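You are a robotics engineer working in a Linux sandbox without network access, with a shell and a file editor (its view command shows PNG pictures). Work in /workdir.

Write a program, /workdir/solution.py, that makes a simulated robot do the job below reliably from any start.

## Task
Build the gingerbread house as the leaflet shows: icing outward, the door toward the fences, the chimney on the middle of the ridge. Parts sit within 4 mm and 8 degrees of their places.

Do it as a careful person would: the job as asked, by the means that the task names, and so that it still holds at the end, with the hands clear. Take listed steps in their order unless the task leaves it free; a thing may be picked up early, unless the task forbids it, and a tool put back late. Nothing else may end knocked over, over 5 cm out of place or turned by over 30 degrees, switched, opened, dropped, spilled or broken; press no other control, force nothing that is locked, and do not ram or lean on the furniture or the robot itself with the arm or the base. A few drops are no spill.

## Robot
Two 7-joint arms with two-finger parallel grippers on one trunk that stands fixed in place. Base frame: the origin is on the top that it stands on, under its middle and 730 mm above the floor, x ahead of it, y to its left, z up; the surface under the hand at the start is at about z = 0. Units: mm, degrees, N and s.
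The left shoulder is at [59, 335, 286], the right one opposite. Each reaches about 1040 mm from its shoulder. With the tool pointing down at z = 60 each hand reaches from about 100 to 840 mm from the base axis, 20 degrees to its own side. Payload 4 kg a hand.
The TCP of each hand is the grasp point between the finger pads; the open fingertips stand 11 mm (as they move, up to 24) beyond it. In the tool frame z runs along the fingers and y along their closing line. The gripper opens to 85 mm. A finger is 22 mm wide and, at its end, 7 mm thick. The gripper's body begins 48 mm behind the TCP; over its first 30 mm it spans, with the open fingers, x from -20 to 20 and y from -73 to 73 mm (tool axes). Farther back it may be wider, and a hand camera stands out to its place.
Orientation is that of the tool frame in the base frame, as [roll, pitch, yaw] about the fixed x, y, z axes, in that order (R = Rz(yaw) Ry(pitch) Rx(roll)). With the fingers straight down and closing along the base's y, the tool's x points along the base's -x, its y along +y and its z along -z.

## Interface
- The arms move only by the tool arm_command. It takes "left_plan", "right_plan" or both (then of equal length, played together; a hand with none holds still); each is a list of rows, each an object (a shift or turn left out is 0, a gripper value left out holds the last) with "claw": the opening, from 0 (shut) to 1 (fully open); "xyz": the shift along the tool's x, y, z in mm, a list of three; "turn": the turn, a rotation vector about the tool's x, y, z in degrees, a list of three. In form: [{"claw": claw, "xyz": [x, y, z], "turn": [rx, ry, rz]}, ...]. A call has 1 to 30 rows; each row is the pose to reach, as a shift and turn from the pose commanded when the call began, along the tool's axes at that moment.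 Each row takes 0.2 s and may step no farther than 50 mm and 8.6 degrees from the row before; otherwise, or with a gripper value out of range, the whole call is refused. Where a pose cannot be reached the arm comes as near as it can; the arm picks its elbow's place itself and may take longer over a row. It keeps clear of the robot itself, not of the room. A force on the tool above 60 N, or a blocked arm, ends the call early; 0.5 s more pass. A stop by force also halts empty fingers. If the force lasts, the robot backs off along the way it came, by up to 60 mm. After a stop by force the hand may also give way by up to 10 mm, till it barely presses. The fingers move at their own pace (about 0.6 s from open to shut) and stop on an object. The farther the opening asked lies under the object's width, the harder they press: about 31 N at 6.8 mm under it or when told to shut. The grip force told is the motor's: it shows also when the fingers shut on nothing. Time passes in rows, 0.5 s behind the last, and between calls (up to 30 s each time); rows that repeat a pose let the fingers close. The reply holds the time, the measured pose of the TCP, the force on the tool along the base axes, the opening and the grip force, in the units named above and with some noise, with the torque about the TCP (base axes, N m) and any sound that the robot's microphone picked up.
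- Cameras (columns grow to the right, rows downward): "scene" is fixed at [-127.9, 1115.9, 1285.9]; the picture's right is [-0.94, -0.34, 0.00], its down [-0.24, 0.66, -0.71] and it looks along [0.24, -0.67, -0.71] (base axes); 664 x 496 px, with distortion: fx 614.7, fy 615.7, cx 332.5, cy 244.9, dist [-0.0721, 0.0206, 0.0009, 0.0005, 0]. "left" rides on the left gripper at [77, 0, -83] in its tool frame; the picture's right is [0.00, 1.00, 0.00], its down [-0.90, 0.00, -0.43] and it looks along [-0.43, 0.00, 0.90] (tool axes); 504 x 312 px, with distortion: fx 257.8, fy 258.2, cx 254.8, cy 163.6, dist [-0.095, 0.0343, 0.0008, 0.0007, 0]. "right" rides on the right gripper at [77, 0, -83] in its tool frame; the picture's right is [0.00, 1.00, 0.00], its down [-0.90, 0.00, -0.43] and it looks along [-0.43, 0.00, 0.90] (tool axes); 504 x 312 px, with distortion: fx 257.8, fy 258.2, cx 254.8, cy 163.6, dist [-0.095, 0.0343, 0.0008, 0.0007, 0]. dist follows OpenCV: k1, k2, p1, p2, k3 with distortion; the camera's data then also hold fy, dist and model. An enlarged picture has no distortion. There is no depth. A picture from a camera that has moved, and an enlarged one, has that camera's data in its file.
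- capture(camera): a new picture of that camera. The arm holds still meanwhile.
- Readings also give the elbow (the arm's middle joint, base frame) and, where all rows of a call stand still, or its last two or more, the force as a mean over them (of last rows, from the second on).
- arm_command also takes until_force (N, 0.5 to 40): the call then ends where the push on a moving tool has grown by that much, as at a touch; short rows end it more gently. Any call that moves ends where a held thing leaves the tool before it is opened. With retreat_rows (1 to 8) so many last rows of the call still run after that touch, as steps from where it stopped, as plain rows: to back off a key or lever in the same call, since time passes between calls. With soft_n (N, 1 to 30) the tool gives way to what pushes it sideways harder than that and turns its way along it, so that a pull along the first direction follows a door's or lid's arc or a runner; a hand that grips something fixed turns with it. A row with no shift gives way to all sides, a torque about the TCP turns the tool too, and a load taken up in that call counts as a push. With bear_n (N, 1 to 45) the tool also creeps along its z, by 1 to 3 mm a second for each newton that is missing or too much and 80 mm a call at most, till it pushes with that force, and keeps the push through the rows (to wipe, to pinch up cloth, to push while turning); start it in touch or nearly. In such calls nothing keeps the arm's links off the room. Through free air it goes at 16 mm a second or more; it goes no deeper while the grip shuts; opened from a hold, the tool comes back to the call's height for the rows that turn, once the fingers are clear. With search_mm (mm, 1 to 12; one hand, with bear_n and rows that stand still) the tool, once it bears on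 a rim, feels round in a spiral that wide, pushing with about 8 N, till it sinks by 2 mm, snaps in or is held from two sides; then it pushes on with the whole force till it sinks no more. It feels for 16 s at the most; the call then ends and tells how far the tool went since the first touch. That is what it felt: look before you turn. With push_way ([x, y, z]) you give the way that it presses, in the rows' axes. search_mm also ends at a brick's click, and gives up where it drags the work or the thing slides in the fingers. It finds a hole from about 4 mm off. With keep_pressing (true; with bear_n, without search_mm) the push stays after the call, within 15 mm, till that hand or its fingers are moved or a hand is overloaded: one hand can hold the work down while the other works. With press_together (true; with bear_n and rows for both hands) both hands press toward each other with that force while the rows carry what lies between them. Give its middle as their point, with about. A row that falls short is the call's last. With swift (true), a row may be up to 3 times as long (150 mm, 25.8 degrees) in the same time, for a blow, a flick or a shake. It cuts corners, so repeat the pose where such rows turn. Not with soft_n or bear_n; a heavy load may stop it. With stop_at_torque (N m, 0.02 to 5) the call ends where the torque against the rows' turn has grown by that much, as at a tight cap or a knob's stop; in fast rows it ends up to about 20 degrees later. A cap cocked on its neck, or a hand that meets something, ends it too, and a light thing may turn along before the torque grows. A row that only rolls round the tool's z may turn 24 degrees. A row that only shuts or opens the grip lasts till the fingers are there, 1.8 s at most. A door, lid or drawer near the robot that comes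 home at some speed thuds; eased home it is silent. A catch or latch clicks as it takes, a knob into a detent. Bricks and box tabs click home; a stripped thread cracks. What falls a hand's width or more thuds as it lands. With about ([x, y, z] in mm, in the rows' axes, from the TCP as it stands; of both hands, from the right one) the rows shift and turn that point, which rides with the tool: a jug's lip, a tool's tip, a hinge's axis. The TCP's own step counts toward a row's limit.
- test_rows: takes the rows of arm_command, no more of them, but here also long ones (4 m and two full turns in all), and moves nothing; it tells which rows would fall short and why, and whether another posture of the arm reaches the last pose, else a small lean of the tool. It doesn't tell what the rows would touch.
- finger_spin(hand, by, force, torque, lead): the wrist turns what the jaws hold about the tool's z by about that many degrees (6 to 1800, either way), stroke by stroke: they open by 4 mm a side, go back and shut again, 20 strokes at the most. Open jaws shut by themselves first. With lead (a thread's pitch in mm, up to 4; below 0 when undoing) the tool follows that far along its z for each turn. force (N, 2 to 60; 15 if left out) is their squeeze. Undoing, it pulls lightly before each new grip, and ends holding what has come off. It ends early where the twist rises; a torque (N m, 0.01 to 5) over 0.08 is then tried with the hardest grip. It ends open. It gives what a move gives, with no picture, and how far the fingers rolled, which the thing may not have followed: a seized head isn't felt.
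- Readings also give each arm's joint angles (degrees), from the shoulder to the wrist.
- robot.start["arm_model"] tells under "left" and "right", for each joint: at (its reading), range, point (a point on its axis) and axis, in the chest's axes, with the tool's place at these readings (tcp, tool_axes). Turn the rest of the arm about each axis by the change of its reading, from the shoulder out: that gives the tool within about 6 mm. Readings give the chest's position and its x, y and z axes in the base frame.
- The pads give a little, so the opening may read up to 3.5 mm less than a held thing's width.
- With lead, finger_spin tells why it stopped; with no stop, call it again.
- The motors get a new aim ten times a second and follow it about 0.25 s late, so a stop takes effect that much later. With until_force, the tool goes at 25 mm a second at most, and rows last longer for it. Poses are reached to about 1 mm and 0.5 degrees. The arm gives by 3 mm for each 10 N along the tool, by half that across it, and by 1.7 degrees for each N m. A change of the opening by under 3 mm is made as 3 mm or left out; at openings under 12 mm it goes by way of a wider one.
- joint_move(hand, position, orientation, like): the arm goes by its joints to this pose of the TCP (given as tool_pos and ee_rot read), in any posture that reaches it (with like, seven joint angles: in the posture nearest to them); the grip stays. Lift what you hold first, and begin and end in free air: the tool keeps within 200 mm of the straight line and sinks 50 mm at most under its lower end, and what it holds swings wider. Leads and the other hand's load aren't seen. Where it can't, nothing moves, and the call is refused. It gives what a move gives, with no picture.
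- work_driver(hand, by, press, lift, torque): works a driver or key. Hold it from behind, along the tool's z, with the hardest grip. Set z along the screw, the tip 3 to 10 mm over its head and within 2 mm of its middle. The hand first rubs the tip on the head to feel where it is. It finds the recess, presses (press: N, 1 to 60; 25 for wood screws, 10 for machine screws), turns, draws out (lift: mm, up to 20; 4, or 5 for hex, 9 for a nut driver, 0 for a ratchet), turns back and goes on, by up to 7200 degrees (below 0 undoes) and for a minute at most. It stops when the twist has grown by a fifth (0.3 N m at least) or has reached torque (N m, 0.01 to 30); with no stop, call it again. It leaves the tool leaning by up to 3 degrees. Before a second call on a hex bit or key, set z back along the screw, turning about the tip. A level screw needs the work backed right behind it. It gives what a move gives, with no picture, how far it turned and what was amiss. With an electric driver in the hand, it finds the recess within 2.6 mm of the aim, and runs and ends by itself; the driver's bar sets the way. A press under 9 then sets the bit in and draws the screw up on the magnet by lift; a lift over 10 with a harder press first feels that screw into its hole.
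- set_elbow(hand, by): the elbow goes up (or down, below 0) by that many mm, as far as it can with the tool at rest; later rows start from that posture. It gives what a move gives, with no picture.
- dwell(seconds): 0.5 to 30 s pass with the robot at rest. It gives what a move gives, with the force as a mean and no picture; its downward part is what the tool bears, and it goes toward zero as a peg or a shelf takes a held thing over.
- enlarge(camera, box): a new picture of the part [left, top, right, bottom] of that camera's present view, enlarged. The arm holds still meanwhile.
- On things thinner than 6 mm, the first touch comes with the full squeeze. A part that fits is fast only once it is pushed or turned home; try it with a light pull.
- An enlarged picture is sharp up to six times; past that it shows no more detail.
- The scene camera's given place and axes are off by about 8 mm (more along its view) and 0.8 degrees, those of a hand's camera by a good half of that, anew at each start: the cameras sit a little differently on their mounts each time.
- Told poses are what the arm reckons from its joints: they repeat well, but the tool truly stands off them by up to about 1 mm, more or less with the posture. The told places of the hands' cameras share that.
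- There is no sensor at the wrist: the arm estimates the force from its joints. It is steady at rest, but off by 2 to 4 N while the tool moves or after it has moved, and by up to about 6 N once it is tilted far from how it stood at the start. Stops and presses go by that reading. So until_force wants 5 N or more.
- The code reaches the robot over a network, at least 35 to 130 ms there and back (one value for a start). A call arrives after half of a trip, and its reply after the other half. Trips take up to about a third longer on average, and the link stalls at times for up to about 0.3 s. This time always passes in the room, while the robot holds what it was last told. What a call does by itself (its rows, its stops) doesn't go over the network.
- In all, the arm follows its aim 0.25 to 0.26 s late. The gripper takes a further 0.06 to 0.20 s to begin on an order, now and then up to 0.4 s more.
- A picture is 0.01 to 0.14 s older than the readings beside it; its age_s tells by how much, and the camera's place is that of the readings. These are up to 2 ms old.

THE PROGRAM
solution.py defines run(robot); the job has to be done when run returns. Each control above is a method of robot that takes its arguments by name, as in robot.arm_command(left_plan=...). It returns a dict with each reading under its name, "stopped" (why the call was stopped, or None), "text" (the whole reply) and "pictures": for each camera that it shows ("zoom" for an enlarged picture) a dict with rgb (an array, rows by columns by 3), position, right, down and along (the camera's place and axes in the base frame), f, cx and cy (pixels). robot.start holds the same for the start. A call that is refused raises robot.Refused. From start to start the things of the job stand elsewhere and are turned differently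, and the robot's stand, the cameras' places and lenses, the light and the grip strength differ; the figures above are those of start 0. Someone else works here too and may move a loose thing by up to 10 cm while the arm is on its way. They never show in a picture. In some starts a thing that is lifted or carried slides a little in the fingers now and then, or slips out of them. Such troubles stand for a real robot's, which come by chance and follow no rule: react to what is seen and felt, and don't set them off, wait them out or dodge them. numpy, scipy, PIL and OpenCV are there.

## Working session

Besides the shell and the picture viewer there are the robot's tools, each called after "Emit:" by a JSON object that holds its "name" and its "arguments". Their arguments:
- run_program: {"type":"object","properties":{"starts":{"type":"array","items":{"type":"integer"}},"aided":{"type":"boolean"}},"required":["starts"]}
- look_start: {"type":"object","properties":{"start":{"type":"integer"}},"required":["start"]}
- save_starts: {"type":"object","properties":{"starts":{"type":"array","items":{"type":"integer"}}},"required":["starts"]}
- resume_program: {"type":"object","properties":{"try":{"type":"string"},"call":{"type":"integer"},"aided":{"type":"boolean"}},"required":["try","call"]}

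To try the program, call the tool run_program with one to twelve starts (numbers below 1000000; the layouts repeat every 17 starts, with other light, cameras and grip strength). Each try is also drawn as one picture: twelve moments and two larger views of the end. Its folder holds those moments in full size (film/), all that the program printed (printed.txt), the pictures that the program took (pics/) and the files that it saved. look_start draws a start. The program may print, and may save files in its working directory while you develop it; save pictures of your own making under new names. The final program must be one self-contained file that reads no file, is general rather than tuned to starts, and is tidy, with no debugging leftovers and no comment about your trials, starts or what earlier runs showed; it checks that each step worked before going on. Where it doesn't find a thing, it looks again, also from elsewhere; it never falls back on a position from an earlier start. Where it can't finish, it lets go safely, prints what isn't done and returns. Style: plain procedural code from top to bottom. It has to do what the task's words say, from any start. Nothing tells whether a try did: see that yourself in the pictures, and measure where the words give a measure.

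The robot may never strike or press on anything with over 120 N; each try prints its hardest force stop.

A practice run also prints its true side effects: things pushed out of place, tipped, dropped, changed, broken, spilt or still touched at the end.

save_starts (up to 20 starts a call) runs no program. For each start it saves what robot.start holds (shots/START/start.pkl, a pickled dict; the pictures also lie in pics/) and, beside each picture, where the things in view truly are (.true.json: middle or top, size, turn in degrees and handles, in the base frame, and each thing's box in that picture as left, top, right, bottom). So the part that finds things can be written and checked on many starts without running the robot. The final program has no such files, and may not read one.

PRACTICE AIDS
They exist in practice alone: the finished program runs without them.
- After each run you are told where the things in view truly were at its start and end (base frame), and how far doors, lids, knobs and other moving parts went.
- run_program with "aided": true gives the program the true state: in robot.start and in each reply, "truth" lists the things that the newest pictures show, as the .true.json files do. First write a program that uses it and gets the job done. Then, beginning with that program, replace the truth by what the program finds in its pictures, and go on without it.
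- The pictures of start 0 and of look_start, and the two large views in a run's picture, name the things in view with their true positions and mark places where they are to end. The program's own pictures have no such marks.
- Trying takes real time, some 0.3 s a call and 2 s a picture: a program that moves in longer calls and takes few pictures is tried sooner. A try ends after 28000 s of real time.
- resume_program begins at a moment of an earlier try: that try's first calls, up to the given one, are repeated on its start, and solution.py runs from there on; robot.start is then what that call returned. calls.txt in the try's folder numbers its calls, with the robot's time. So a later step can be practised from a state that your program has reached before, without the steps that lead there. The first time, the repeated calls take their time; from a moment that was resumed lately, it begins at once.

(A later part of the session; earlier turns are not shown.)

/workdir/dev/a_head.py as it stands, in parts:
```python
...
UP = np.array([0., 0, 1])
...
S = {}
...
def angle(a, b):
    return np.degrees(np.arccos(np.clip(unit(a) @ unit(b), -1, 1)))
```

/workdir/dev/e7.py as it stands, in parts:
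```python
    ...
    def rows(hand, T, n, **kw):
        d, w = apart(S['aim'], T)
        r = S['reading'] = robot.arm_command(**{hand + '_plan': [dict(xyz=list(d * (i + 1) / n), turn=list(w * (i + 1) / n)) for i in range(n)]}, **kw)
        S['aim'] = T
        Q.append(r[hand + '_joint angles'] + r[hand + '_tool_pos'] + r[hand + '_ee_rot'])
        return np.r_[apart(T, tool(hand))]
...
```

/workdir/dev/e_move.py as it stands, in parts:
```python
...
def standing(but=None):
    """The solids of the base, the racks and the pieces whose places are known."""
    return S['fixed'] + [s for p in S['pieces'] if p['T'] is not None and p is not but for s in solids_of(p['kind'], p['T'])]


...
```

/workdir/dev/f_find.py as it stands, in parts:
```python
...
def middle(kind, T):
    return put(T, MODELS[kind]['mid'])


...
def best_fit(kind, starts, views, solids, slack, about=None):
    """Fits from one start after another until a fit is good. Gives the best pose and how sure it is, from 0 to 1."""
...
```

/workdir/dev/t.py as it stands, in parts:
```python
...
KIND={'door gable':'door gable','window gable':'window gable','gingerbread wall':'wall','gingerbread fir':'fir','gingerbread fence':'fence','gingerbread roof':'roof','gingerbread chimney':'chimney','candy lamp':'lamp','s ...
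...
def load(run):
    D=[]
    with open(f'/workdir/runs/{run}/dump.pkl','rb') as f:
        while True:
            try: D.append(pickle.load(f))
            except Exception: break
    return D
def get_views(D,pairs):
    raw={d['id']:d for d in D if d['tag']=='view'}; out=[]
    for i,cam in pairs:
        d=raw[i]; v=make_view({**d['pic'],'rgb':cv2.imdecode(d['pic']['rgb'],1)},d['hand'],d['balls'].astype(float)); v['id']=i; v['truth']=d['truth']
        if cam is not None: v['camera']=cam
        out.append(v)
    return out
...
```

```bash
cd /workdir/dev; cat z_log.py t.py show.py mock.py x0.py
```

```text
# ================================================================ development logging
import pickle as _pk, time as _tm, traceback as _tb
np.set_printoptions(precision=1, suppress=True, linewidth=200)
_L = {'f': None, 'truth': [], 'views': [], 'n': 0}
_NAME = {'wall': 'gingerbread wall', 'fir': 'gingerbread fir', 'fence': 'gingerbread fence', 'roof': 'gingerbread roof',
         'chimney': 'gingerbread chimney', 'lamp': 'candy lamp', 'base': 'slotted base'}
def _log(*a):
    if _L['f'] is None: _L['f'] = open('log.txt', 'w'); _L['t0'] = _tm.time(); _L['d'] = open('dump.pkl', 'wb')
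    print('%4.0f' % S['reading']['t'], *a, file=_L['f'], flush=True)
def _dump(tag, **k):
    if _L['f'] is None: _log('')
    _pk.dump(dict(tag=tag, t=S['reading']['t'], **k), _L['d']); _L['d'].flush()
def _state():
    return {k: v for k, v in S.items() if k not in ('robot', 'reading')}
def _true(kind, T):
    c = [t for t in _L['truth'] if t['name'] == _NAME.get(kind, kind)]
    if not c or T is None: return ''
    t = min(c, key=lambda t: np.linalg.norm(middle(kind, T) - t['centre']))
    return 'true %s yaw %.0f tilt %.0f err %s' % ([int(x) for x in t['centre']], t['yaw'], t['tilt'], middle(kind, T) - t['centre'])
def _pose(kind, T):
    return '%s %s' % (middle(kind, T), Rotation.from_matrix(T[:3, :3]).as_euler('xyz', degrees=True))
class _Robot:
    def __init__(s, r): s.r, s.start, s.Refused = r, r.start, r.Refused
    def __getattr__(s, name):
        def call(**k):
            try: out = getattr(s.r, name)(**k)
            except s.r.Refused as e:
                _log('REFUSED', name, str(e)[:200]); raise
            _L['n'] += 1
            if out.get('truth'): _L['truth'] = out['truth']
            extra = [l for l in out.get('text', '').split('\n') if l.startswith(('heard', 'hardest', 'stopped'))]
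            extra = [l for l in extra if not l.startswith('hardest') or l != _L.get('hard')]
            for l in extra:
                if l.startswith('hardest'): _L['hard'] = l
            if extra: _log('  #%d' % _L['n'], name, [l[:110] for l in extra])
            return out
        return call
def _wrap(name):
    def deco(f):
        old = globals()[name]
        globals()[name] = lambda *a, **k: f(old, *a, **k)
    return deco
@_wrap('make_view')
def _(old, picture, hand, balls):
    v = old(picture, hand, balls); v['id'] = len(_L['views']); _L['views'].append(0)
    _dump('view', id=v['id'], hand=hand, balls=balls.astype(np.float32), pic={**picture, 'rgb': cv2.imencode('.png', picture['rgb'])[1]}, truth=_L['truth'])
    return v
@_wrap('best_fit')
def _(old, kind, starts, views, solids, slack, about=None):
    T, sure = old(kind, starts, views, solids, slack, about)
    _dump('fit', kind=kind, starts=starts, views=[(v['id'], v['camera']) for v in views], slack=slack, about=about, T=T, sure=sure, state=_state())
    _L['fit'] = 'v%s sure %.2f moved %s' % ([v['id'] for v in views], sure, apart(starts[0], T))
    return T, sure
@_wrap('calibrate')
def _(old, hand, views, base):
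    b, share = old(hand, views, base); _log('calibrate', hand, '%.2f' % share, S['mount'][hand], apart(np.eye(4), b), _true('base', b)); return b, share
@_wrap('take_stock')
def _(old, views):
    _dump('stock', views=[(v['id'], v['camera']) for v in views], state=_state())
    old(views)
    for p in S['pieces']: _log('stock', p['name'], p['T'] is not None and _pose(p['kind'], p['T']))
@_wrap('likely')
def _(old, kind, rests, views, region, count):
    _dump('likely', kind=kind, views=[(v['id'], v['camera']) for v in views], state=_state())
    out = old(kind, rests, views, region, count); _log('  likely', kind, ['%.2f %s' % (r, middle(kind, T).round().astype(int)) for r, T in out[:4]]); return out
@_wrap('confirm')
def _(old, piece, T):
    out = old(piece, T); _log('  confirm', bool(out), _L.get('fit'), _true(piece['kind'], piece['T'] if out else T)); return out
@_wrap('choose_grip')
def _(old, piece):
    r = old(piece)
    if r: Z = piece['T'] @ r[1]['pose']; _log('  grip', r[0], 'w', r[1]['width'], 'lean %.0f yaw %.0f' % (angle(r[1]['pose'][:3, 2], -UP), np.degrees(np.arctan2(Z[1, 0], Z[0, 0]))))
    return r
@_wrap('still_there')
def _(old, hand, piece, views):
    T = piece['T']; out = old(hand, piece, views); _log('  still', out, 'v%d' % (len(_L['views']) - 1), apart(T, piece['T']), _true(piece['kind'], piece['T'])); return out
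@_wrap('squeeze')
def _(old, hand, width):
    out = old(hand, width); _log('  squeeze', out, S['jaws'][hand], S['reading'][hand + '_opening'], S['reading'][hand + '_grasp_force']); return out
@_wrap('measure_held')
def _(old, hand, piece):
    try: old(hand, piece)
    finally: _log('    held', _L.get('fit'), '| goal', apart(goal_of(piece) @ min(MODELS[piece['kind']]['same'], key=lambda s: np.linalg.norm(apart(goal_of(piece) @ s, piece['T'])[3:])), piece['T']), _true(piece['kind'], piece['T']))
@_wrap('line_up')
def _(old, hand, piece, target, slack):
    out = old(hand, piece, target, slack); _log('  lined', out, apart(target, piece['T'])); return out
@_wrap('sink')
def _(old, hand, piece, above, goal):
    out = old(hand, piece, above, goal); _log('  sink', piece['name'], out, apart(goal, piece['T']), S['reading'][hand + '_grasp_force']); return out
@_wrap('hand_over')
def _(old, hand, piece):
    _log('  HANDOVER', piece['name'], 'call', _L['n']); return old(hand, piece)
@_wrap('inspect')
def _(old):
    _log('== inspect call', _L['n']); _dump('piece', name='inspect', call=_L['n'], state=_state()); return old()
@_wrap('sits_right')
def _(old, piece, views):
    out = old(piece, views); _log('  sits', piece['name'], out, np.array(off_place(piece)), _L.get('fit'), _true(piece['kind'], piece['T'])); return out
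@_wrap('fit_in')
def _(old, piece):
    _log('==', piece['name'], 'call', _L['n'], 'real %.0f' % (_tm.time() - _L['t0'])); _dump('piece', name=piece['name'], call=_L['n'], state=_state()); return old(piece)
_init = Hitch.__init__
def _hitch(self, *a): _log('  HITCH', *a); _init(self, *a)
Hitch.__init__ = _hitch
@_wrap('run')
def _(old, robot):
    try: old(_Robot(robot))
    except Exception:
        _log('CRASH', _tb.format_exc()); raise
    _log('END', [p['name'] for p in S['pieces'] if not p['done']], 'real %.0f' % (_tm.time() - _L['t0']))
import sys, pickle, time
src=''.join(open('/workdir/dev/'+f).read() for f in ('a_head.py','b_model.py','c_see.py','d_arm.py','e_move.py','f_find.py','g_build.py'))
exec(compile(src,'sol','exec'))
np.set_printoptions(precision=2,suppress=True,linewidth=180)
def reset():
    S['mount']={h:np.zeros(6) for h in SIDE}; S['balance']={h:np.ones(3,np.float32) for h in SIDE}
def views_of(s):
    V=pickle.load(open(f'/workdir/runs/008_start{s}/views.pkl','rb')); out=[]
    for x in V:
        S['reading']=x['reading']; v=make_view(x['pic'],x['hand'],np.vstack([arm_balls(h) for h in SIDE]+[STAND])); v['tag']=x['tag']; v['truth']=x['truth']; v['zoom']='dist' not in x['pic']; out.append(v)
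    return out
KIND={'door gable':'door gable','window gable':'window gable','gingerbread wall':'wall','gingerbread fir':'fir','gingerbread fence':'fence','gingerbread roof':'roof','gingerbread chimney':'chimney','candy lamp':'lamp','slotted base':'base'}
def true_parts(views):
    out={}
    for v in views:
        for t in v['truth']:
            k=KIND.get(t['name'])
            if k: out[(k,tuple(t['centre']))]=t
    res=[]
    for (k,c),t in out.items():
        if k=='base': T=shift(c[0],c[1],34)
        elif k in('roof','chimney'): T=shift(*c)@turn(z=t['yaw'])@(turn(z=90) if k=='chimney' else np.eye(4))@shift(*-MODELS[k]['mid'])
        else: T=shift(c[0]+(2 if k=='door gable' else 0),c[1],12)
        res.append((k,T,t))
    return res
def draw(view,items,solids=[],crop=None,found=True):
    im=view['image'][...,::-1].copy(); pts=[]
    z=1
    for kind,T in items:
        rows=match(kind,T,view,solids,1.5)
        if not len(rows): continue
        px=project(view['K'],view['camera'],put(T,rows[:,:3]))[0]; e=misses(rows,T,view['K'],view['camera']); pts.append(np.c_[px,e,rows[:,7]])
    if not pts: return im if not crop else np.zeros((crop,crop,3),np.uint8)
    pts=np.vstack(pts); o=np.zeros(2)
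    if crop:
        c=(pts[:,:2].max(0)+pts[:,:2].min(0))/2; h=np.ptp(pts[:,:2],axis=0).max()/2*1.15+10; z=crop/2/h; o=c-h
        im=cv2.warpAffine(im,np.array([[z,0,-o[0]*z],[0,z,-o[1]*z]]),(crop,crop),flags=cv2.INTER_CUBIC)
    for u,w,e,s in pts:
        col=(255,0,255) if s<.1 else (0,255,0) if abs(e)<.5 else (255,255,0) if e>0 else (255,0,0)
        cv2.circle(im,(int((u-o[0])*z*16),int((w-o[1])*z*16)),20,col,-1,cv2.LINE_AA,4)
    return im
def sheet(ims,cols,name='/tmp/m.png'):
    ims=list(ims)+[ims[0]*0]*(-len(ims)%cols)
    cv2.imwrite(name,np.vstack([np.hstack(ims[i:i+cols]) for i in range(0,len(ims),cols)]))
def prepared(s):
    reset(); V=views_of(s); P=true_parts(V); B=[T for k,T,t in P if k=='base'][0]
    for h in SIDE:
        vs=[v for v in V if v['hand']==h and v['tag'] in('over','cal')]
        white_balance(h,vs,B)
        b,sh=calibrate(h,vs,B)
        for v in V:
            if v['hand']==h: v['camera']=v['told']@step_of(S['mount'][h])
    return V,P,B
def rack(k,T):
    w={'door gable':60,'window gable':60,'wall':45,'fence':35,'fir':9,'lamp':5}[k]
    s=block(oblong(-10,10,-w-7,w+7),0,14,WHITE,0); return (s,T@s['at'])
def all_solids(P,skip=None):
    return [x for kk,TT,t in P if TT is not skip for x in solids_of(kk,TT)]+[rack(kk,TT) for kk,TT,t in P if kk not in('base','roof','chimney')]
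def why(hand,q,riding,solids,robot):
    b=arm_at(hand,q,riding); G=[room_gap(b),solid_gap(b,solids),ball_gap(b,robot)]
    return ' '.join('%s %.0f(#%d/%d at %s)'%(n,g.min(),g.argmin(),len(riding),b[g.argmin(),:3].round().astype(int).tolist()) for n,g in zip(('room','solid','robot'),G) if g.min()<28)
def why_route(hand,T):
    start,end=np.array(S['reading'][hand+'_joint angles']),joints_for(hand,T)
    scene=riding_on(hand),standing(S['held'].get(hand)),rest_of_robot(hand)
    print('route',hand,start.round(),end.round(),tool(hand)[:3,3],T[:3,3]); print(' first',why(hand,start,*scene),'| last',why(hand,end,*scene))
    first,last=gaps(hand,[start,end],*scene)
    for height in [0,*range(120,540,80)]:
        raised=[joints_for(hand,shift(z=height-P[2,3])@P) for P in (tool(hand),T) if P[2,3]<height-15]
        if any(q is None for q in raised): print('  ',height,'no ik'); continue
        stops=[start,*raised,end]
        path=np.vstack([np.linspace(a,b,int(np.abs(b-a).max()/2.5)+2) for a,b in zip(stops,stops[1:])])
        need=np.minimum(np.minimum(first+.6*np.abs(path-start).max(1),last+.6*np.abs(path-end).max(1))-4,25)
        g=gaps(hand,path,*scene)-need; i=g.argmin(); print('  ',height,'%d/%d need %.0f'%(i,len(path),need[i]),why(hand,path[i],*scene))
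def load(run):
    D=[]
    with open(f'/workdir/runs/{run}/dump.pkl','rb') as f:
        while True:
            try: D.append(pickle.load(f))
            except Exception: break
    return D
def get_views(D,pairs):
    raw={d['id']:d for d in D if d['tag']=='view'}; out=[]
    for i,cam in pairs:
        d=raw[i]; v=make_view({**d['pic'],'rgb':cv2.imdecode(d['pic']['rgb'],1)},d['hand'],d['balls'].astype(float)); v['id']=i; v['truth']=d['truth']
        if cam is not None: v['camera']=cam
        out.append(v)
    return out
def fit_of(D,vid):
    d=[d for d in D if d['tag']=='fit' and vid in [i for i,_ in d['views']]][-1]
    S.update(d['state']); V=get_views(D,d['views'])
    ps=[p for p in S['pieces'] if p['kind']==d['kind'] and p['T'] is not None]
    piece=min(ps,key=lambda p:np.linalg.norm(p['T'][:3,3]-d['starts'][0][:3,3])) if ps else None
    if piece and np.linalg.norm(piece['T'][:3,3]-d['starts'][0][:3,3])>30: piece=None
    return d,V,standing(piece)
def show(run,vids,size=480,cols=4,base=False):
    D=load(run); ims=[]
    for vid in vids:
        d,V,sol=fit_of(D,vid)
        for v in V:
            im=draw(v,[(d['kind'],d['T'])],sol,size); cv2.putText(im,'%d %s'%(v['id'],v['hand']),(3,14),0,.5,(0,255,0),1); ims.append(im)
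    sheet(ims,cols)
exec(open('/workdir/dev/t.py').read())
show(sys.argv[1],[int(a) for a in sys.argv[2:]],size=380)
# kinematic dry run of the planner on the saved layouts (no pictures)
exec(open('/workdir/dev/t.py').read())
import json, glob
class Mock:
    class Refused(Exception): pass
    def __init__(m,s):
        m.start=pickle.load(open(f'/workdir/shots/{s}/start.pkl','rb')); m.r=dict(m.start); m.t=0; m.n=0
    def set(m,hand,T,q):
        m.r=dict(m.r); m.r[hand+'_tool_pos']=list(T[:3,3]); m.r[hand+'_ee_rot']=list(Rotation.from_matrix(T[:3,:3]).as_euler('xyz',degrees=True))
        m.r[hand+'_joint angles']=list(q); m.r[hand+'_elbow']=list(pose_of(hand,q)[1]); m.r['stopped']=None; m.n+=1
        return m.r
    def joint_move(m,hand,position,orientation,like):
        m.t+=.7+np.abs(np.array(like)-m.r[hand+'_joint angles']).max()/19.5
        return m.set(hand,pose_of(hand,like)[0],like)
    def arm_command(m,until_force=None,**k):
        (name,rows),=k.items(); hand=name[:-5]; m.t+=.5+.2*len(rows)
        if 'claw' in rows[0]:
            m.r=dict(m.r); w=rows[0]['claw']*85; c=getattr(m,'width',None)
            m.r[hand+'_opening']=max(w,c-.1) if c and hand==m.hand else w; m.r[hand+'_grasp_force']=20; return m.r
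        T=tool(hand)@shift(*rows[-1]['xyz'])@turn(*rows[-1]['turn']); q=joints_for(hand,T)
        assert q is not None
        return m.set(hand,T,q)
def truth_of(s):
    out={}
    for f in glob.glob(f'/workdir/shots/{s}/pics/*.true.json'):
        for t in json.load(open(f))['things']:
            if t['name'] in KIND: out[(KIND[t['name']],tuple(t['centre']))]=t
    return out
def layout(s):
    tr=truth_of(s); c=[c for k,c in tr if k=='base'][0]; B=shift(c[0],c[1],34); S['base']=B; S['fixed']=solids_of('base',B); S['unseen']=False
    rel={'door gable':(140,270),'window gable':(140,-270),'left wall':(80,260),'right wall':(80,-260),'left fir':(25,320),'right fir':(25,-320),'left fence':(25,210),'right fence':(25,-210),'lamp':(-65,-355)}
    for p in S['pieces']:
        k=p['kind']
        if p['name'] in rel: p['T']=B@shift(*rel[p['name']],-22); S['fixed']+=rack_under(k,p['T'])
        else:
            ts=sorted([t for (kk,c),t in tr.items() if kk==k],key=lambda t:-t['centre'][1])
            if not ts or len(ts)<2 and k=='roof': print('missing',k); ts=ts+[dict(centre=[220,-280 if k=='roof' else 346,25],yaw=0,tilt=0)]
            t=ts[p['name']=='right roof']
            R=turn(z=t['yaw']+(90 if k=='chimney' else 0))
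            if k=='chimney' and t['tilt']>60: R=R@turn(x=90)
            p['T']=shift(*t['centre'])@R@shift(*-MODELS[k]['mid'])
def close_up(hand,kind,T): return {'camera':eye_of(hand,tool(hand))}
def snap(hand,*a): return None
def best_fit(kind,starts,*a,**k): return starts[0],1.
def still_there(*a): return True
def anchored(v,s): return v
_sq=squeeze
def squeeze(hand,width):
    S['robot'].width,S['robot'].hand=width,hand; return _sq(hand,width)
_lg=let_go
def let_go(hand,width):
    S['robot'].width=None if S['robot'].hand==hand else S['robot'].width; _lg(hand,width)
_cg=choose_grip
def choose_grip(piece):
    r=_cg(piece)
    if r:
        hand,g=r; Z=(piece['T']@g['pose']); S['line']+=' %s %s w%d lean%.0f yaw%.0f room%.0f'%(piece['name'],hand[0],g['width'],angle(g['pose'][:3,2],-UP),np.degrees(np.arctan2(Z[1,0],Z[0,0])),taking(hand,piece,g)[0])
    return r
_pl=place
def place(hand,piece,way):
    _pl(hand,piece,way); S['line']+='/%.0f;'%setting(hand,piece,way,piece['in hand'],piece['width'])[0]
_ho=hand_over
def hand_over(hand,piece):
    g,T=meeting(hand,piece,piece['in hand'],piece['width']); S['line']+=' HANDOVER at %s w%d lean%.0f'%(middle(piece['kind'],T).round(),g['width'],angle(g['pose'][:3,2],-UP)); return _ho(hand,piece)
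_tv=travel
def travel(hand,T):
    try: _tv(hand,T)
    except Hitch:
        why_route(hand,T); raise SystemExit
if __name__=='__main__':
  for s in map(int,sys.argv[1:]):
    r=Mock(s); begin(r); layout(s); t0=time.time(); S['line']=''
    S['unseen']=True
    for hand in ('right','left'):
        park(OTHER[hand])
        for around,rise in ((0, 55), (60, 84), (100, 55), (180, 70), (260, 70)):
            look_along(hand,S['base'][:3,3],around*SIDE[hand],rise,300,[90])
        survey(hand)
    S['unseen']=False
    t1=r.t
    for p in S['pieces']: fit_in(p)
    inspect()
    print('==',s,'sim %.0f+%.0f s, %d moves, cpu %.0f s'%(t1,r.t-t1,r.n,time.time()-t0),[p['name'] for p in S['pieces'] if not p['done']]); print(S['line'])

def from_truth(robot):
    begin(robot); tr=robot.start['truth']; c=[t for t in tr if t['name']=='slotted base'][0]['centre']
    B=S['base']=shift(c[0],c[1],34); S['fixed']=solids_of('base',B); S['unseen']=False
    rel={'door gable':(140,270),'window gable':(140,-270),'left wall':(80,260),'right wall':(80,-260),'left fir':(25,320),'right fir':(25,-320),'left fence':(25,210),'right fence':(25,-210),'lamp':(-65,-355)}
    for p in S['pieces']:
        if p['name'] in rel: p['T']=B@shift(*rel[p['name']],-22); S['fixed']+=rack_under(p['kind'],p['T'])
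    return {p['name']:p for p in S['pieces']}
```

View /workdir/start0/pics/000_scene.png

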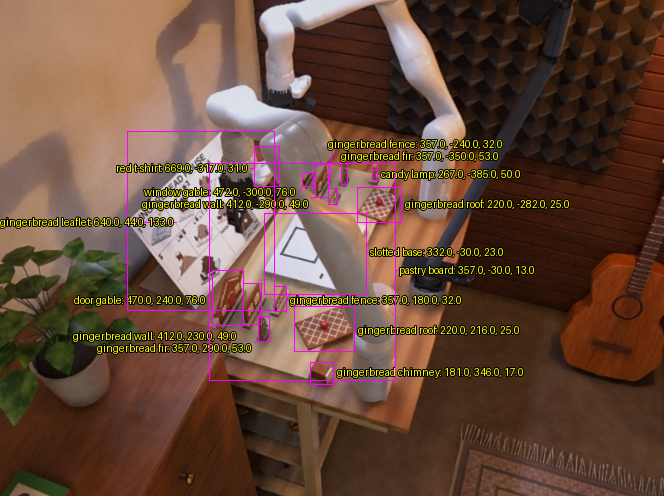

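```bash
cd /workdir; ls runs/016_start0; grep -n "chimney" -A14 runs/016_start2/log.txt | sed -n '/== chimney/,$p' | cut -c1-220 | head -30; echo; sed -n '/== lamp/,$p' runs/016_start1/log.txt | cut -c1-230 | head -50
```

```text
calls.txt
dump.pkl
film
film.png
log.txt
pics
printed.txt
solution.py
110: 485 == chimney call 270 real 685
111- 504   confirm True v[110, 111] sure 0.93 moved [-0.1 -0.8  0.8  0.1 -0.1 -0.2] true [375, 356, 36] yaw -31 tilt 0 err [-0.3  0.1 -0.1]
112- 504   grip left w 28.5 lean 0 yaw -31
113- 509   still True v112 [ 0.   0.   0.  -0.  -0.2  0.1] true [375, 356, 36] yaw -31 tilt 0 err [-0.3  0.1 -0.1]
114- 517   still True v113 [-0.1  0.   0.1 -0.1  0.  -0.1] true [375, 356, 36] yaw -31 tilt 0 err [-0.4  0.1 -0. ]
115- 518   squeeze True 25.5 27.6 5.1
116- 530   HITCH it cannot be made out in the fingers
117- 530     held v[114, 115] sure 0.27 moved [-0.4 -0.2 -1.1 -0.4  0.1 -0.1] | goal [ 0.4 -0.1 30.9 -0.2 -0.2  0.1] true [367, -31, 200] yaw -90 tilt 0 err [0.6 0.6 0.9]
118- 533   HITCH it cannot be made out in the fingers
119- 533     held v[116, 117] sure 0.30 moved [-0.4 -0.2 -1.2 -0.3  0.1 -0.1] | goal [ 0.4 -0.1 30.9 -0.2 -0.2  0.1] true [367, -31, 200] yaw -90 tilt 0 err [0.6 0.6 0.9]
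120- 536   HITCH it cannot be made out in the fingers
121- 536     held v[118, 119] sure 0.31 moved [-0.4 -0.1 -1.1 -0.3  0.  -0.1] | goal [ 0.4 -0.1 30.9 -0.2 -0.2  0.1] true [367, -31, 200] yaw -90 tilt 0 err [0.6 0.6 0.9]
122- 540     held v[120, 121] sure 0.36 moved [-0.4 -0.2 -1.1 -0.4  0.1 -0.1] | goal [ 0.  -0.3 29.8 -0.5 -0.1  0. ] true [367, -31, 200] yaw -90 tilt 0 err [ 0.2  0.5 -0.3]
123- 544   HITCH it cannot be made out in the fingers
124- 544     held v[122, 123] sure 0.26 moved [ 0.1 -0.   0.1  0.1 -0.  -0. ] | goal [-0.1 -0.1  6.4 -0.   0.2  0. ] true [368, -31, 177] yaw -90 tilt 0 err [-0.8  0.6 -0.7]
--
129: 550   HITCH giving up at the chimney
130- 564     held v[128, 129] sure 0.48 moved [-0.3  1.2  0.5  0.5  0.  -0. ] | goal [  3.2 387.2  -7.7   0.5   0.1  59.3] true [375, 356, 163] yaw -31 tilt 0 err [-1.5  0.7 -0.6]
131- 572     held v[130, 131] sure 0.58 moved [ 0.4 -2.2  1.6 -1.4 -0.3 -0.1] | goal [   6.7  385.8 -114.9   -0.9   -1.3   59.3] true [376, 356, 54] yaw -31 tilt 0 err [ 0.3 -0.5  1.2]
132- 574     held v[132, 133] sure 0.57 moved [ 0.1 -0.  -0.1 -0.   0.  -0.2] | goal [   4.4  386.9 -116.2    0.    -0.2   59. ] true [374, 357, 53] yaw -31 tilt 1 err [ 0.6 -0.5  0.9]
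133- 574   lined True [ 0.4  0.2 -0.1 -0.1 -0.  -0.4]
134- 577     held v[134, 135] sure 0.66 moved [-0.3  0.3  0.8  1.1  0.1  0.2] | goal [   3.9  386.7 -123.5    1.1    0.5   59.2] true [375, 357, 45] yaw -31 tilt 1 err [-0.4 -0.9  1.6]
135- 580     held v[136, 137] sure 0.61 moved [-0.1  0.3  0.3  0.1 -0.   0.1] | goal [   4.   386.3 -132.1    1.     0.4   59.3] true [375, 357, 36] yaw -31 tilt 1 err [-0.4 -1.3  2. ]
136: 580   sink chimney True [-0.4  0.2  1.6  1.   0.  -0.2] 5.3
137: 595 END ['chimney', 'left fir', 'right fir', 'lamp', 'left fence', 'right fence'] real 865

 604 == lamp call 368 real 897
 610   confirm True v[152] sure 0.79 moved [-1.1  0.7  1.5 -0.2  0.1  0. ] true [267, -385, 50] yaw -90 tilt 0 err [-1.1  0.6  1.4]
 610   grip right w 17 lean 20 yaw -120
 625   still True v153 [ 0.1 -0.9 -1.9  0.8  0.2  0. ] true [267, -385, 50] yaw -90 tilt 0 err [-0.8 -0.9 -0.6]
 628   still False v154 [ 0.  0.  0. -0.  0.  0.] true [267, -385, 50] yaw -90 tilt 0 err [-0.8 -0.9 -0.6]
 630   HITCH the fingers missed it
 634   confirm True v[155] sure 0.84 moved [ 2.7  3.   2.3  1.  -1.  -0.1] true [267, -385, 50] yaw -90 tilt 0 err [1.3 1.5 1.7]
 634   grip right w 17 lean 20 yaw -120
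 638   still True v156 [ 0.1 -0.  -0.   0.  -0.1 -0. ] true [267, -385, 50] yaw -90 tilt 0 err [1.3 1.4 1.7]
 641   still False v157 [ 0.  0.  0.  0. -0. -0.] true [267, -385, 50] yaw -90 tilt 0 err [1.3 1.4 1.7]
 642   HITCH the fingers missed it
 647   confirm True v[158] sure 0.87 moved [ 0.4  0.7  0.8 -0.2  0.2 -0.1] true [267, -385, 50] yaw -90 tilt 0 err [1.8 2.1 2.5]
 647   grip right w 17 lean 20 yaw -120
 651   still True v159 [-0.  -0.1 -0.2  0.1 -0.1 -0. ] true [267, -385, 50] yaw -90 tilt 0 err [1.7 2.  2.3]
 654   still False v160 [ 0.  0. -0.  0. -0. -0.] true [267, -385, 50] yaw -90 tilt 0 err [1.7 2.  2.3]
 656   HITCH the fingers missed it
 660   confirm True v[161] sure 0.86 moved [ 0.   0.6  0.7 -0.3  0.1 -0. ] true [267, -385, 50] yaw -90 tilt 0 err [1.8 2.8 3.1]
 660   grip right w 17 lean 20 yaw -120
 664   still True v162 [-0.1 -0.2 -0.5  0.1 -0.2 -0. ] true [267, -385, 50] yaw -90 tilt 0 err [1.6 2.5 2.5]
 667   still False v163 [0. 0. 0. 0. 0. 0.] true [267, -385, 50] yaw -90 tilt 0 err [1.6 2.5 2.5]
 668   HITCH the fingers missed it
 673   confirm True v[164] sure 0.85 moved [ 0.5 -0.   0.7  0.   0.2 -0. ] true [267, -385, 50] yaw -90 tilt 0 err [2.2 2.4 3.3]
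 673   grip right w 17 lean 20 yaw -120
 677   still False v165 [ 0. -0.  0.  0.  0. -0.] true [267, -385, 50] yaw -90 tilt 0 err [2.2 2.4 3.3]
 677   HITCH it has been moved
 681   confirm True v[166] sure 0.86 moved [ 0.1  0.5  0.4 -0.2  0.1 -0. ] true [267, -385, 50] yaw -90 tilt 0 err [2.4 3.  3.7]
 681   grip right w 17 lean 20 yaw -120
 685   still False v167 [ 0.  0.  0. -0.  0. -0.] true [267, -385, 50] yaw -90 tilt 0 err [2.4 3.  3.7]
 685   HITCH it has been moved
 685   HITCH giving up at the lamp
 688 END ['lamp', 'left fence', 'right fence'] real 971
```

```bash
cd /workdir/dev; cat > bench.py <<'EOF'
# re-runs recorded fits: bench.py RUNPREFIX kinds [-v]
exec(open('/workdir/dev/t.py').read())
import glob
NAME={v:k for k,v in KIND.items()}
def true_of(kind,T,truth):
    c=[t for t in truth if t['name']==NAME[kind]]
    return min(c,key=lambda t:np.linalg.norm(middle(kind,T)-t['centre'])) if c else None
def cases(prefix,kinds):
    for f in sorted(glob.glob(f'/workdir/runs/{prefix}*/dump.pkl')):
        run=f.split('/')[-2]; D=load(run); raw={d['id']:d for d in D if d['tag']=='view'}
        for d in D:
            if d['tag']=='fit' and d['kind'] in kinds:
                S.update(d['state']); V=get_views(D,d['views'])
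                ps=[p for p in S['pieces'] if p['kind']==d['kind'] and p['T'] is not None]
                piece=min(ps,key=lambda p:np.linalg.norm(p['T'][:3,3]-d['starts'][0][:3,3])) if ps else None
                if piece and np.linalg.norm(piece['T'][:3,3]-d['starts'][0][:3,3])>30: piece=None
                yield run,d,V,standing(piece)
if __name__=='__main__':
    kinds=sys.argv[2].split(','); rows=[]
    for run,d,V,sol in cases(sys.argv[1],kinds):
        t0=time.time(); T,sure=best_fit(d['kind'],d['starts'],V,sol,d['slack'],d['about']); t=true_of(d['kind'],T,V[-1]['truth'])
        if t is None: continue
        e=middle(d['kind'],T)-t['centre']; e0=middle(d['kind'],d['T'])-t['centre']
        tilt=angle(T[:3,2],UP); typ='held' if d['about'] is not None else 'sits' if d['slack'][0]==3 else 'conf'
        rows.append((typ,sure,d['sure'],np.linalg.norm(e),np.linalg.norm(e0),abs(tilt-t['tilt'])))
        if '-v' in sys.argv or sure<.5 or np.linalg.norm(e)>2.3: print(run[4:],d['kind'],typ,[v['id'] for v in V],'sure %.2f (%.2f) err'%(sure,d['sure']),e.round(1),'(%.1f) tilt %.1f/%.0f'%(np.linalg.norm(e0),tilt,t['tilt']))
    for typ in ('conf','held','sits'):
        R=np.array([r[1:] for r in rows if r[0]==typ])
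        if len(R): print(typ,len(R),'sure p10 %.2f (%.2f) med %.2f (%.2f) err med %.2f (%.2f) p90 %.2f (%.2f) tilt p90 %.1f'%(*np.percentile(R[:,:2],10,axis=0),*np.median(R[:,:2],0),*np.median(R[:,2:4],0),*np.percentile(R[:,2:4],90,axis=0),np.percentile(R[:,4],90)))
EOF
python3 show.py 016_start2 114 122 111; time python3 bench.py 016 chimney | tail -30
```

```text
start16 chimney conf [118] sure 0.00 (0.00) err [ -87.2 -853.9   18.4] (858.5) tilt 0.9/88
start16 chimney conf [119] sure 0.04 (0.04) err [ -62.4 -736.9   18.3] (739.8) tilt 0.3/88
start2 chimney held [114, 115] sure 0.27 (0.27) err [ 0.3  0.5 -0.3] (0.6) tilt 0.6/0
start2 chimney held [116, 117] sure 0.30 (0.30) err [ 0.3  0.5 -0.3] (0.7) tilt 0.5/0
start2 chimney held [118, 119] sure 0.31 (0.31) err [ 0.3  0.6 -0.3] (0.7) tilt 0.5/0
start2 chimney held [120, 121] sure 0.36 (0.36) err [ 0.2  0.5 -0.3] (0.6) tilt 0.5/0
start2 chimney held [122, 123] sure 0.26 (0.26) err [-0.7  0.5 -0.6] (1.1) tilt 0.2/0
start2 chimney held [124, 125] sure 0.28 (0.28) err [-0.6  0.5 -0.3] (0.8) tilt 0.1/0
start2 chimney held [126, 127] sure 0.29 (0.29) err [-0.5  0.5 -1.3] (1.5) tilt 0.0/0
start2 chimney held [128, 129] sure 0.48 (0.48) err [-1.5  0.7 -0.6] (1.7) tilt 0.5/0
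start2 chimney held [136, 137] sure 0.61 (0.61) err [-0.4 -1.3  2. ] (2.5) tilt 1.0/1
start3 chimney conf [114] sure 0.86 (0.86) err [-1.5  0.8 -2.2] (2.8) tilt 0.2/0
start3 chimney held [118, 119] sure 0.37 (0.37) err [-1.  -0.5 -0.6] (1.3) tilt 0.7/1
start3 chimney held [120, 121] sure 0.31 (0.31) err [-0.6 -1.2 -0.4] (1.4) tilt 0.2/1
start3 chimney held [122, 123] sure 0.31 (0.31) err [-0.7 -0.5 -0.1] (0.9) tilt 0.3/1
start3 chimney held [124, 125] sure 0.37 (0.37) err [-0.7 -0.6 -0.1] (0.9) tilt 0.3/1
start3 chimney held [126, 127] sure 0.32 (0.32) err [-1.2 -1.1 -0.6] (1.7) tilt 0.3/1
start3 chimney held [128, 129] sure 0.42 (0.42) err [-1.2 -0.3 -0.4] (1.3) tilt 0.3/1
start3 chimney held [130, 131] sure 0.34 (0.34) err [-0.4 -0.7 -0.3] (0.9) tilt 0.3/1
start3 chimney held [132, 133] sure 0.32 (0.32) err [-1.2 -0.3 -0.4] (1.3) tilt 0.3/1
start3 chimney held [134, 135] sure 0.40 (0.40) err [-1.1 -0.3 -0.2] (1.2) tilt 0.4/1
start3 chimney held [136, 137] sure 0.32 (0.32) err [-1.1 -0.3 -0.3] (1.2) tilt 0.4/1
start3 chimney held [138, 139] sure 0.62 (0.62) err [-2.  -0.8 -1.4] (2.6) tilt 0.4/0
start3 chimney held [142, 143] sure 0.61 (0.61) err [-1.3 -0.5 -1.9] (2.3) tilt 0.5/0
start8 chimney held [118, 119] sure 0.39 (0.39) err [-1.4  0.7 -0.9] (1.8) tilt 0.5/0
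start8 chimney held [120, 121] sure 0.36 (0.36) err [-1.5  0.3 -1.2] (1.9) tilt 0.1/0
start8 chimney held [122, 123] sure 0.37 (0.37) err [-1.8 -0.  -1.6] (2.4) tilt 0.3/0
conf 33 sure p10 0.03 (0.03) med 0.88 (0.88) err med 2.01 (2.01) p90 718.06 (718.06) tilt p90 86.3
held 76 sure p10 0.30 (0.30) med 0.52 (0.52) err med 1.36 (1.36) p90 3.45 (3.45) tilt p90 1.6
sits 9 sure p10 0.63 (0.63) med 0.82 (0.82) err med 1.19 (1.19) p90 2.19 (2.19) tilt p90 2.7
real	1m42.253s
user	1m41.113s
sys	0m0.464s
```

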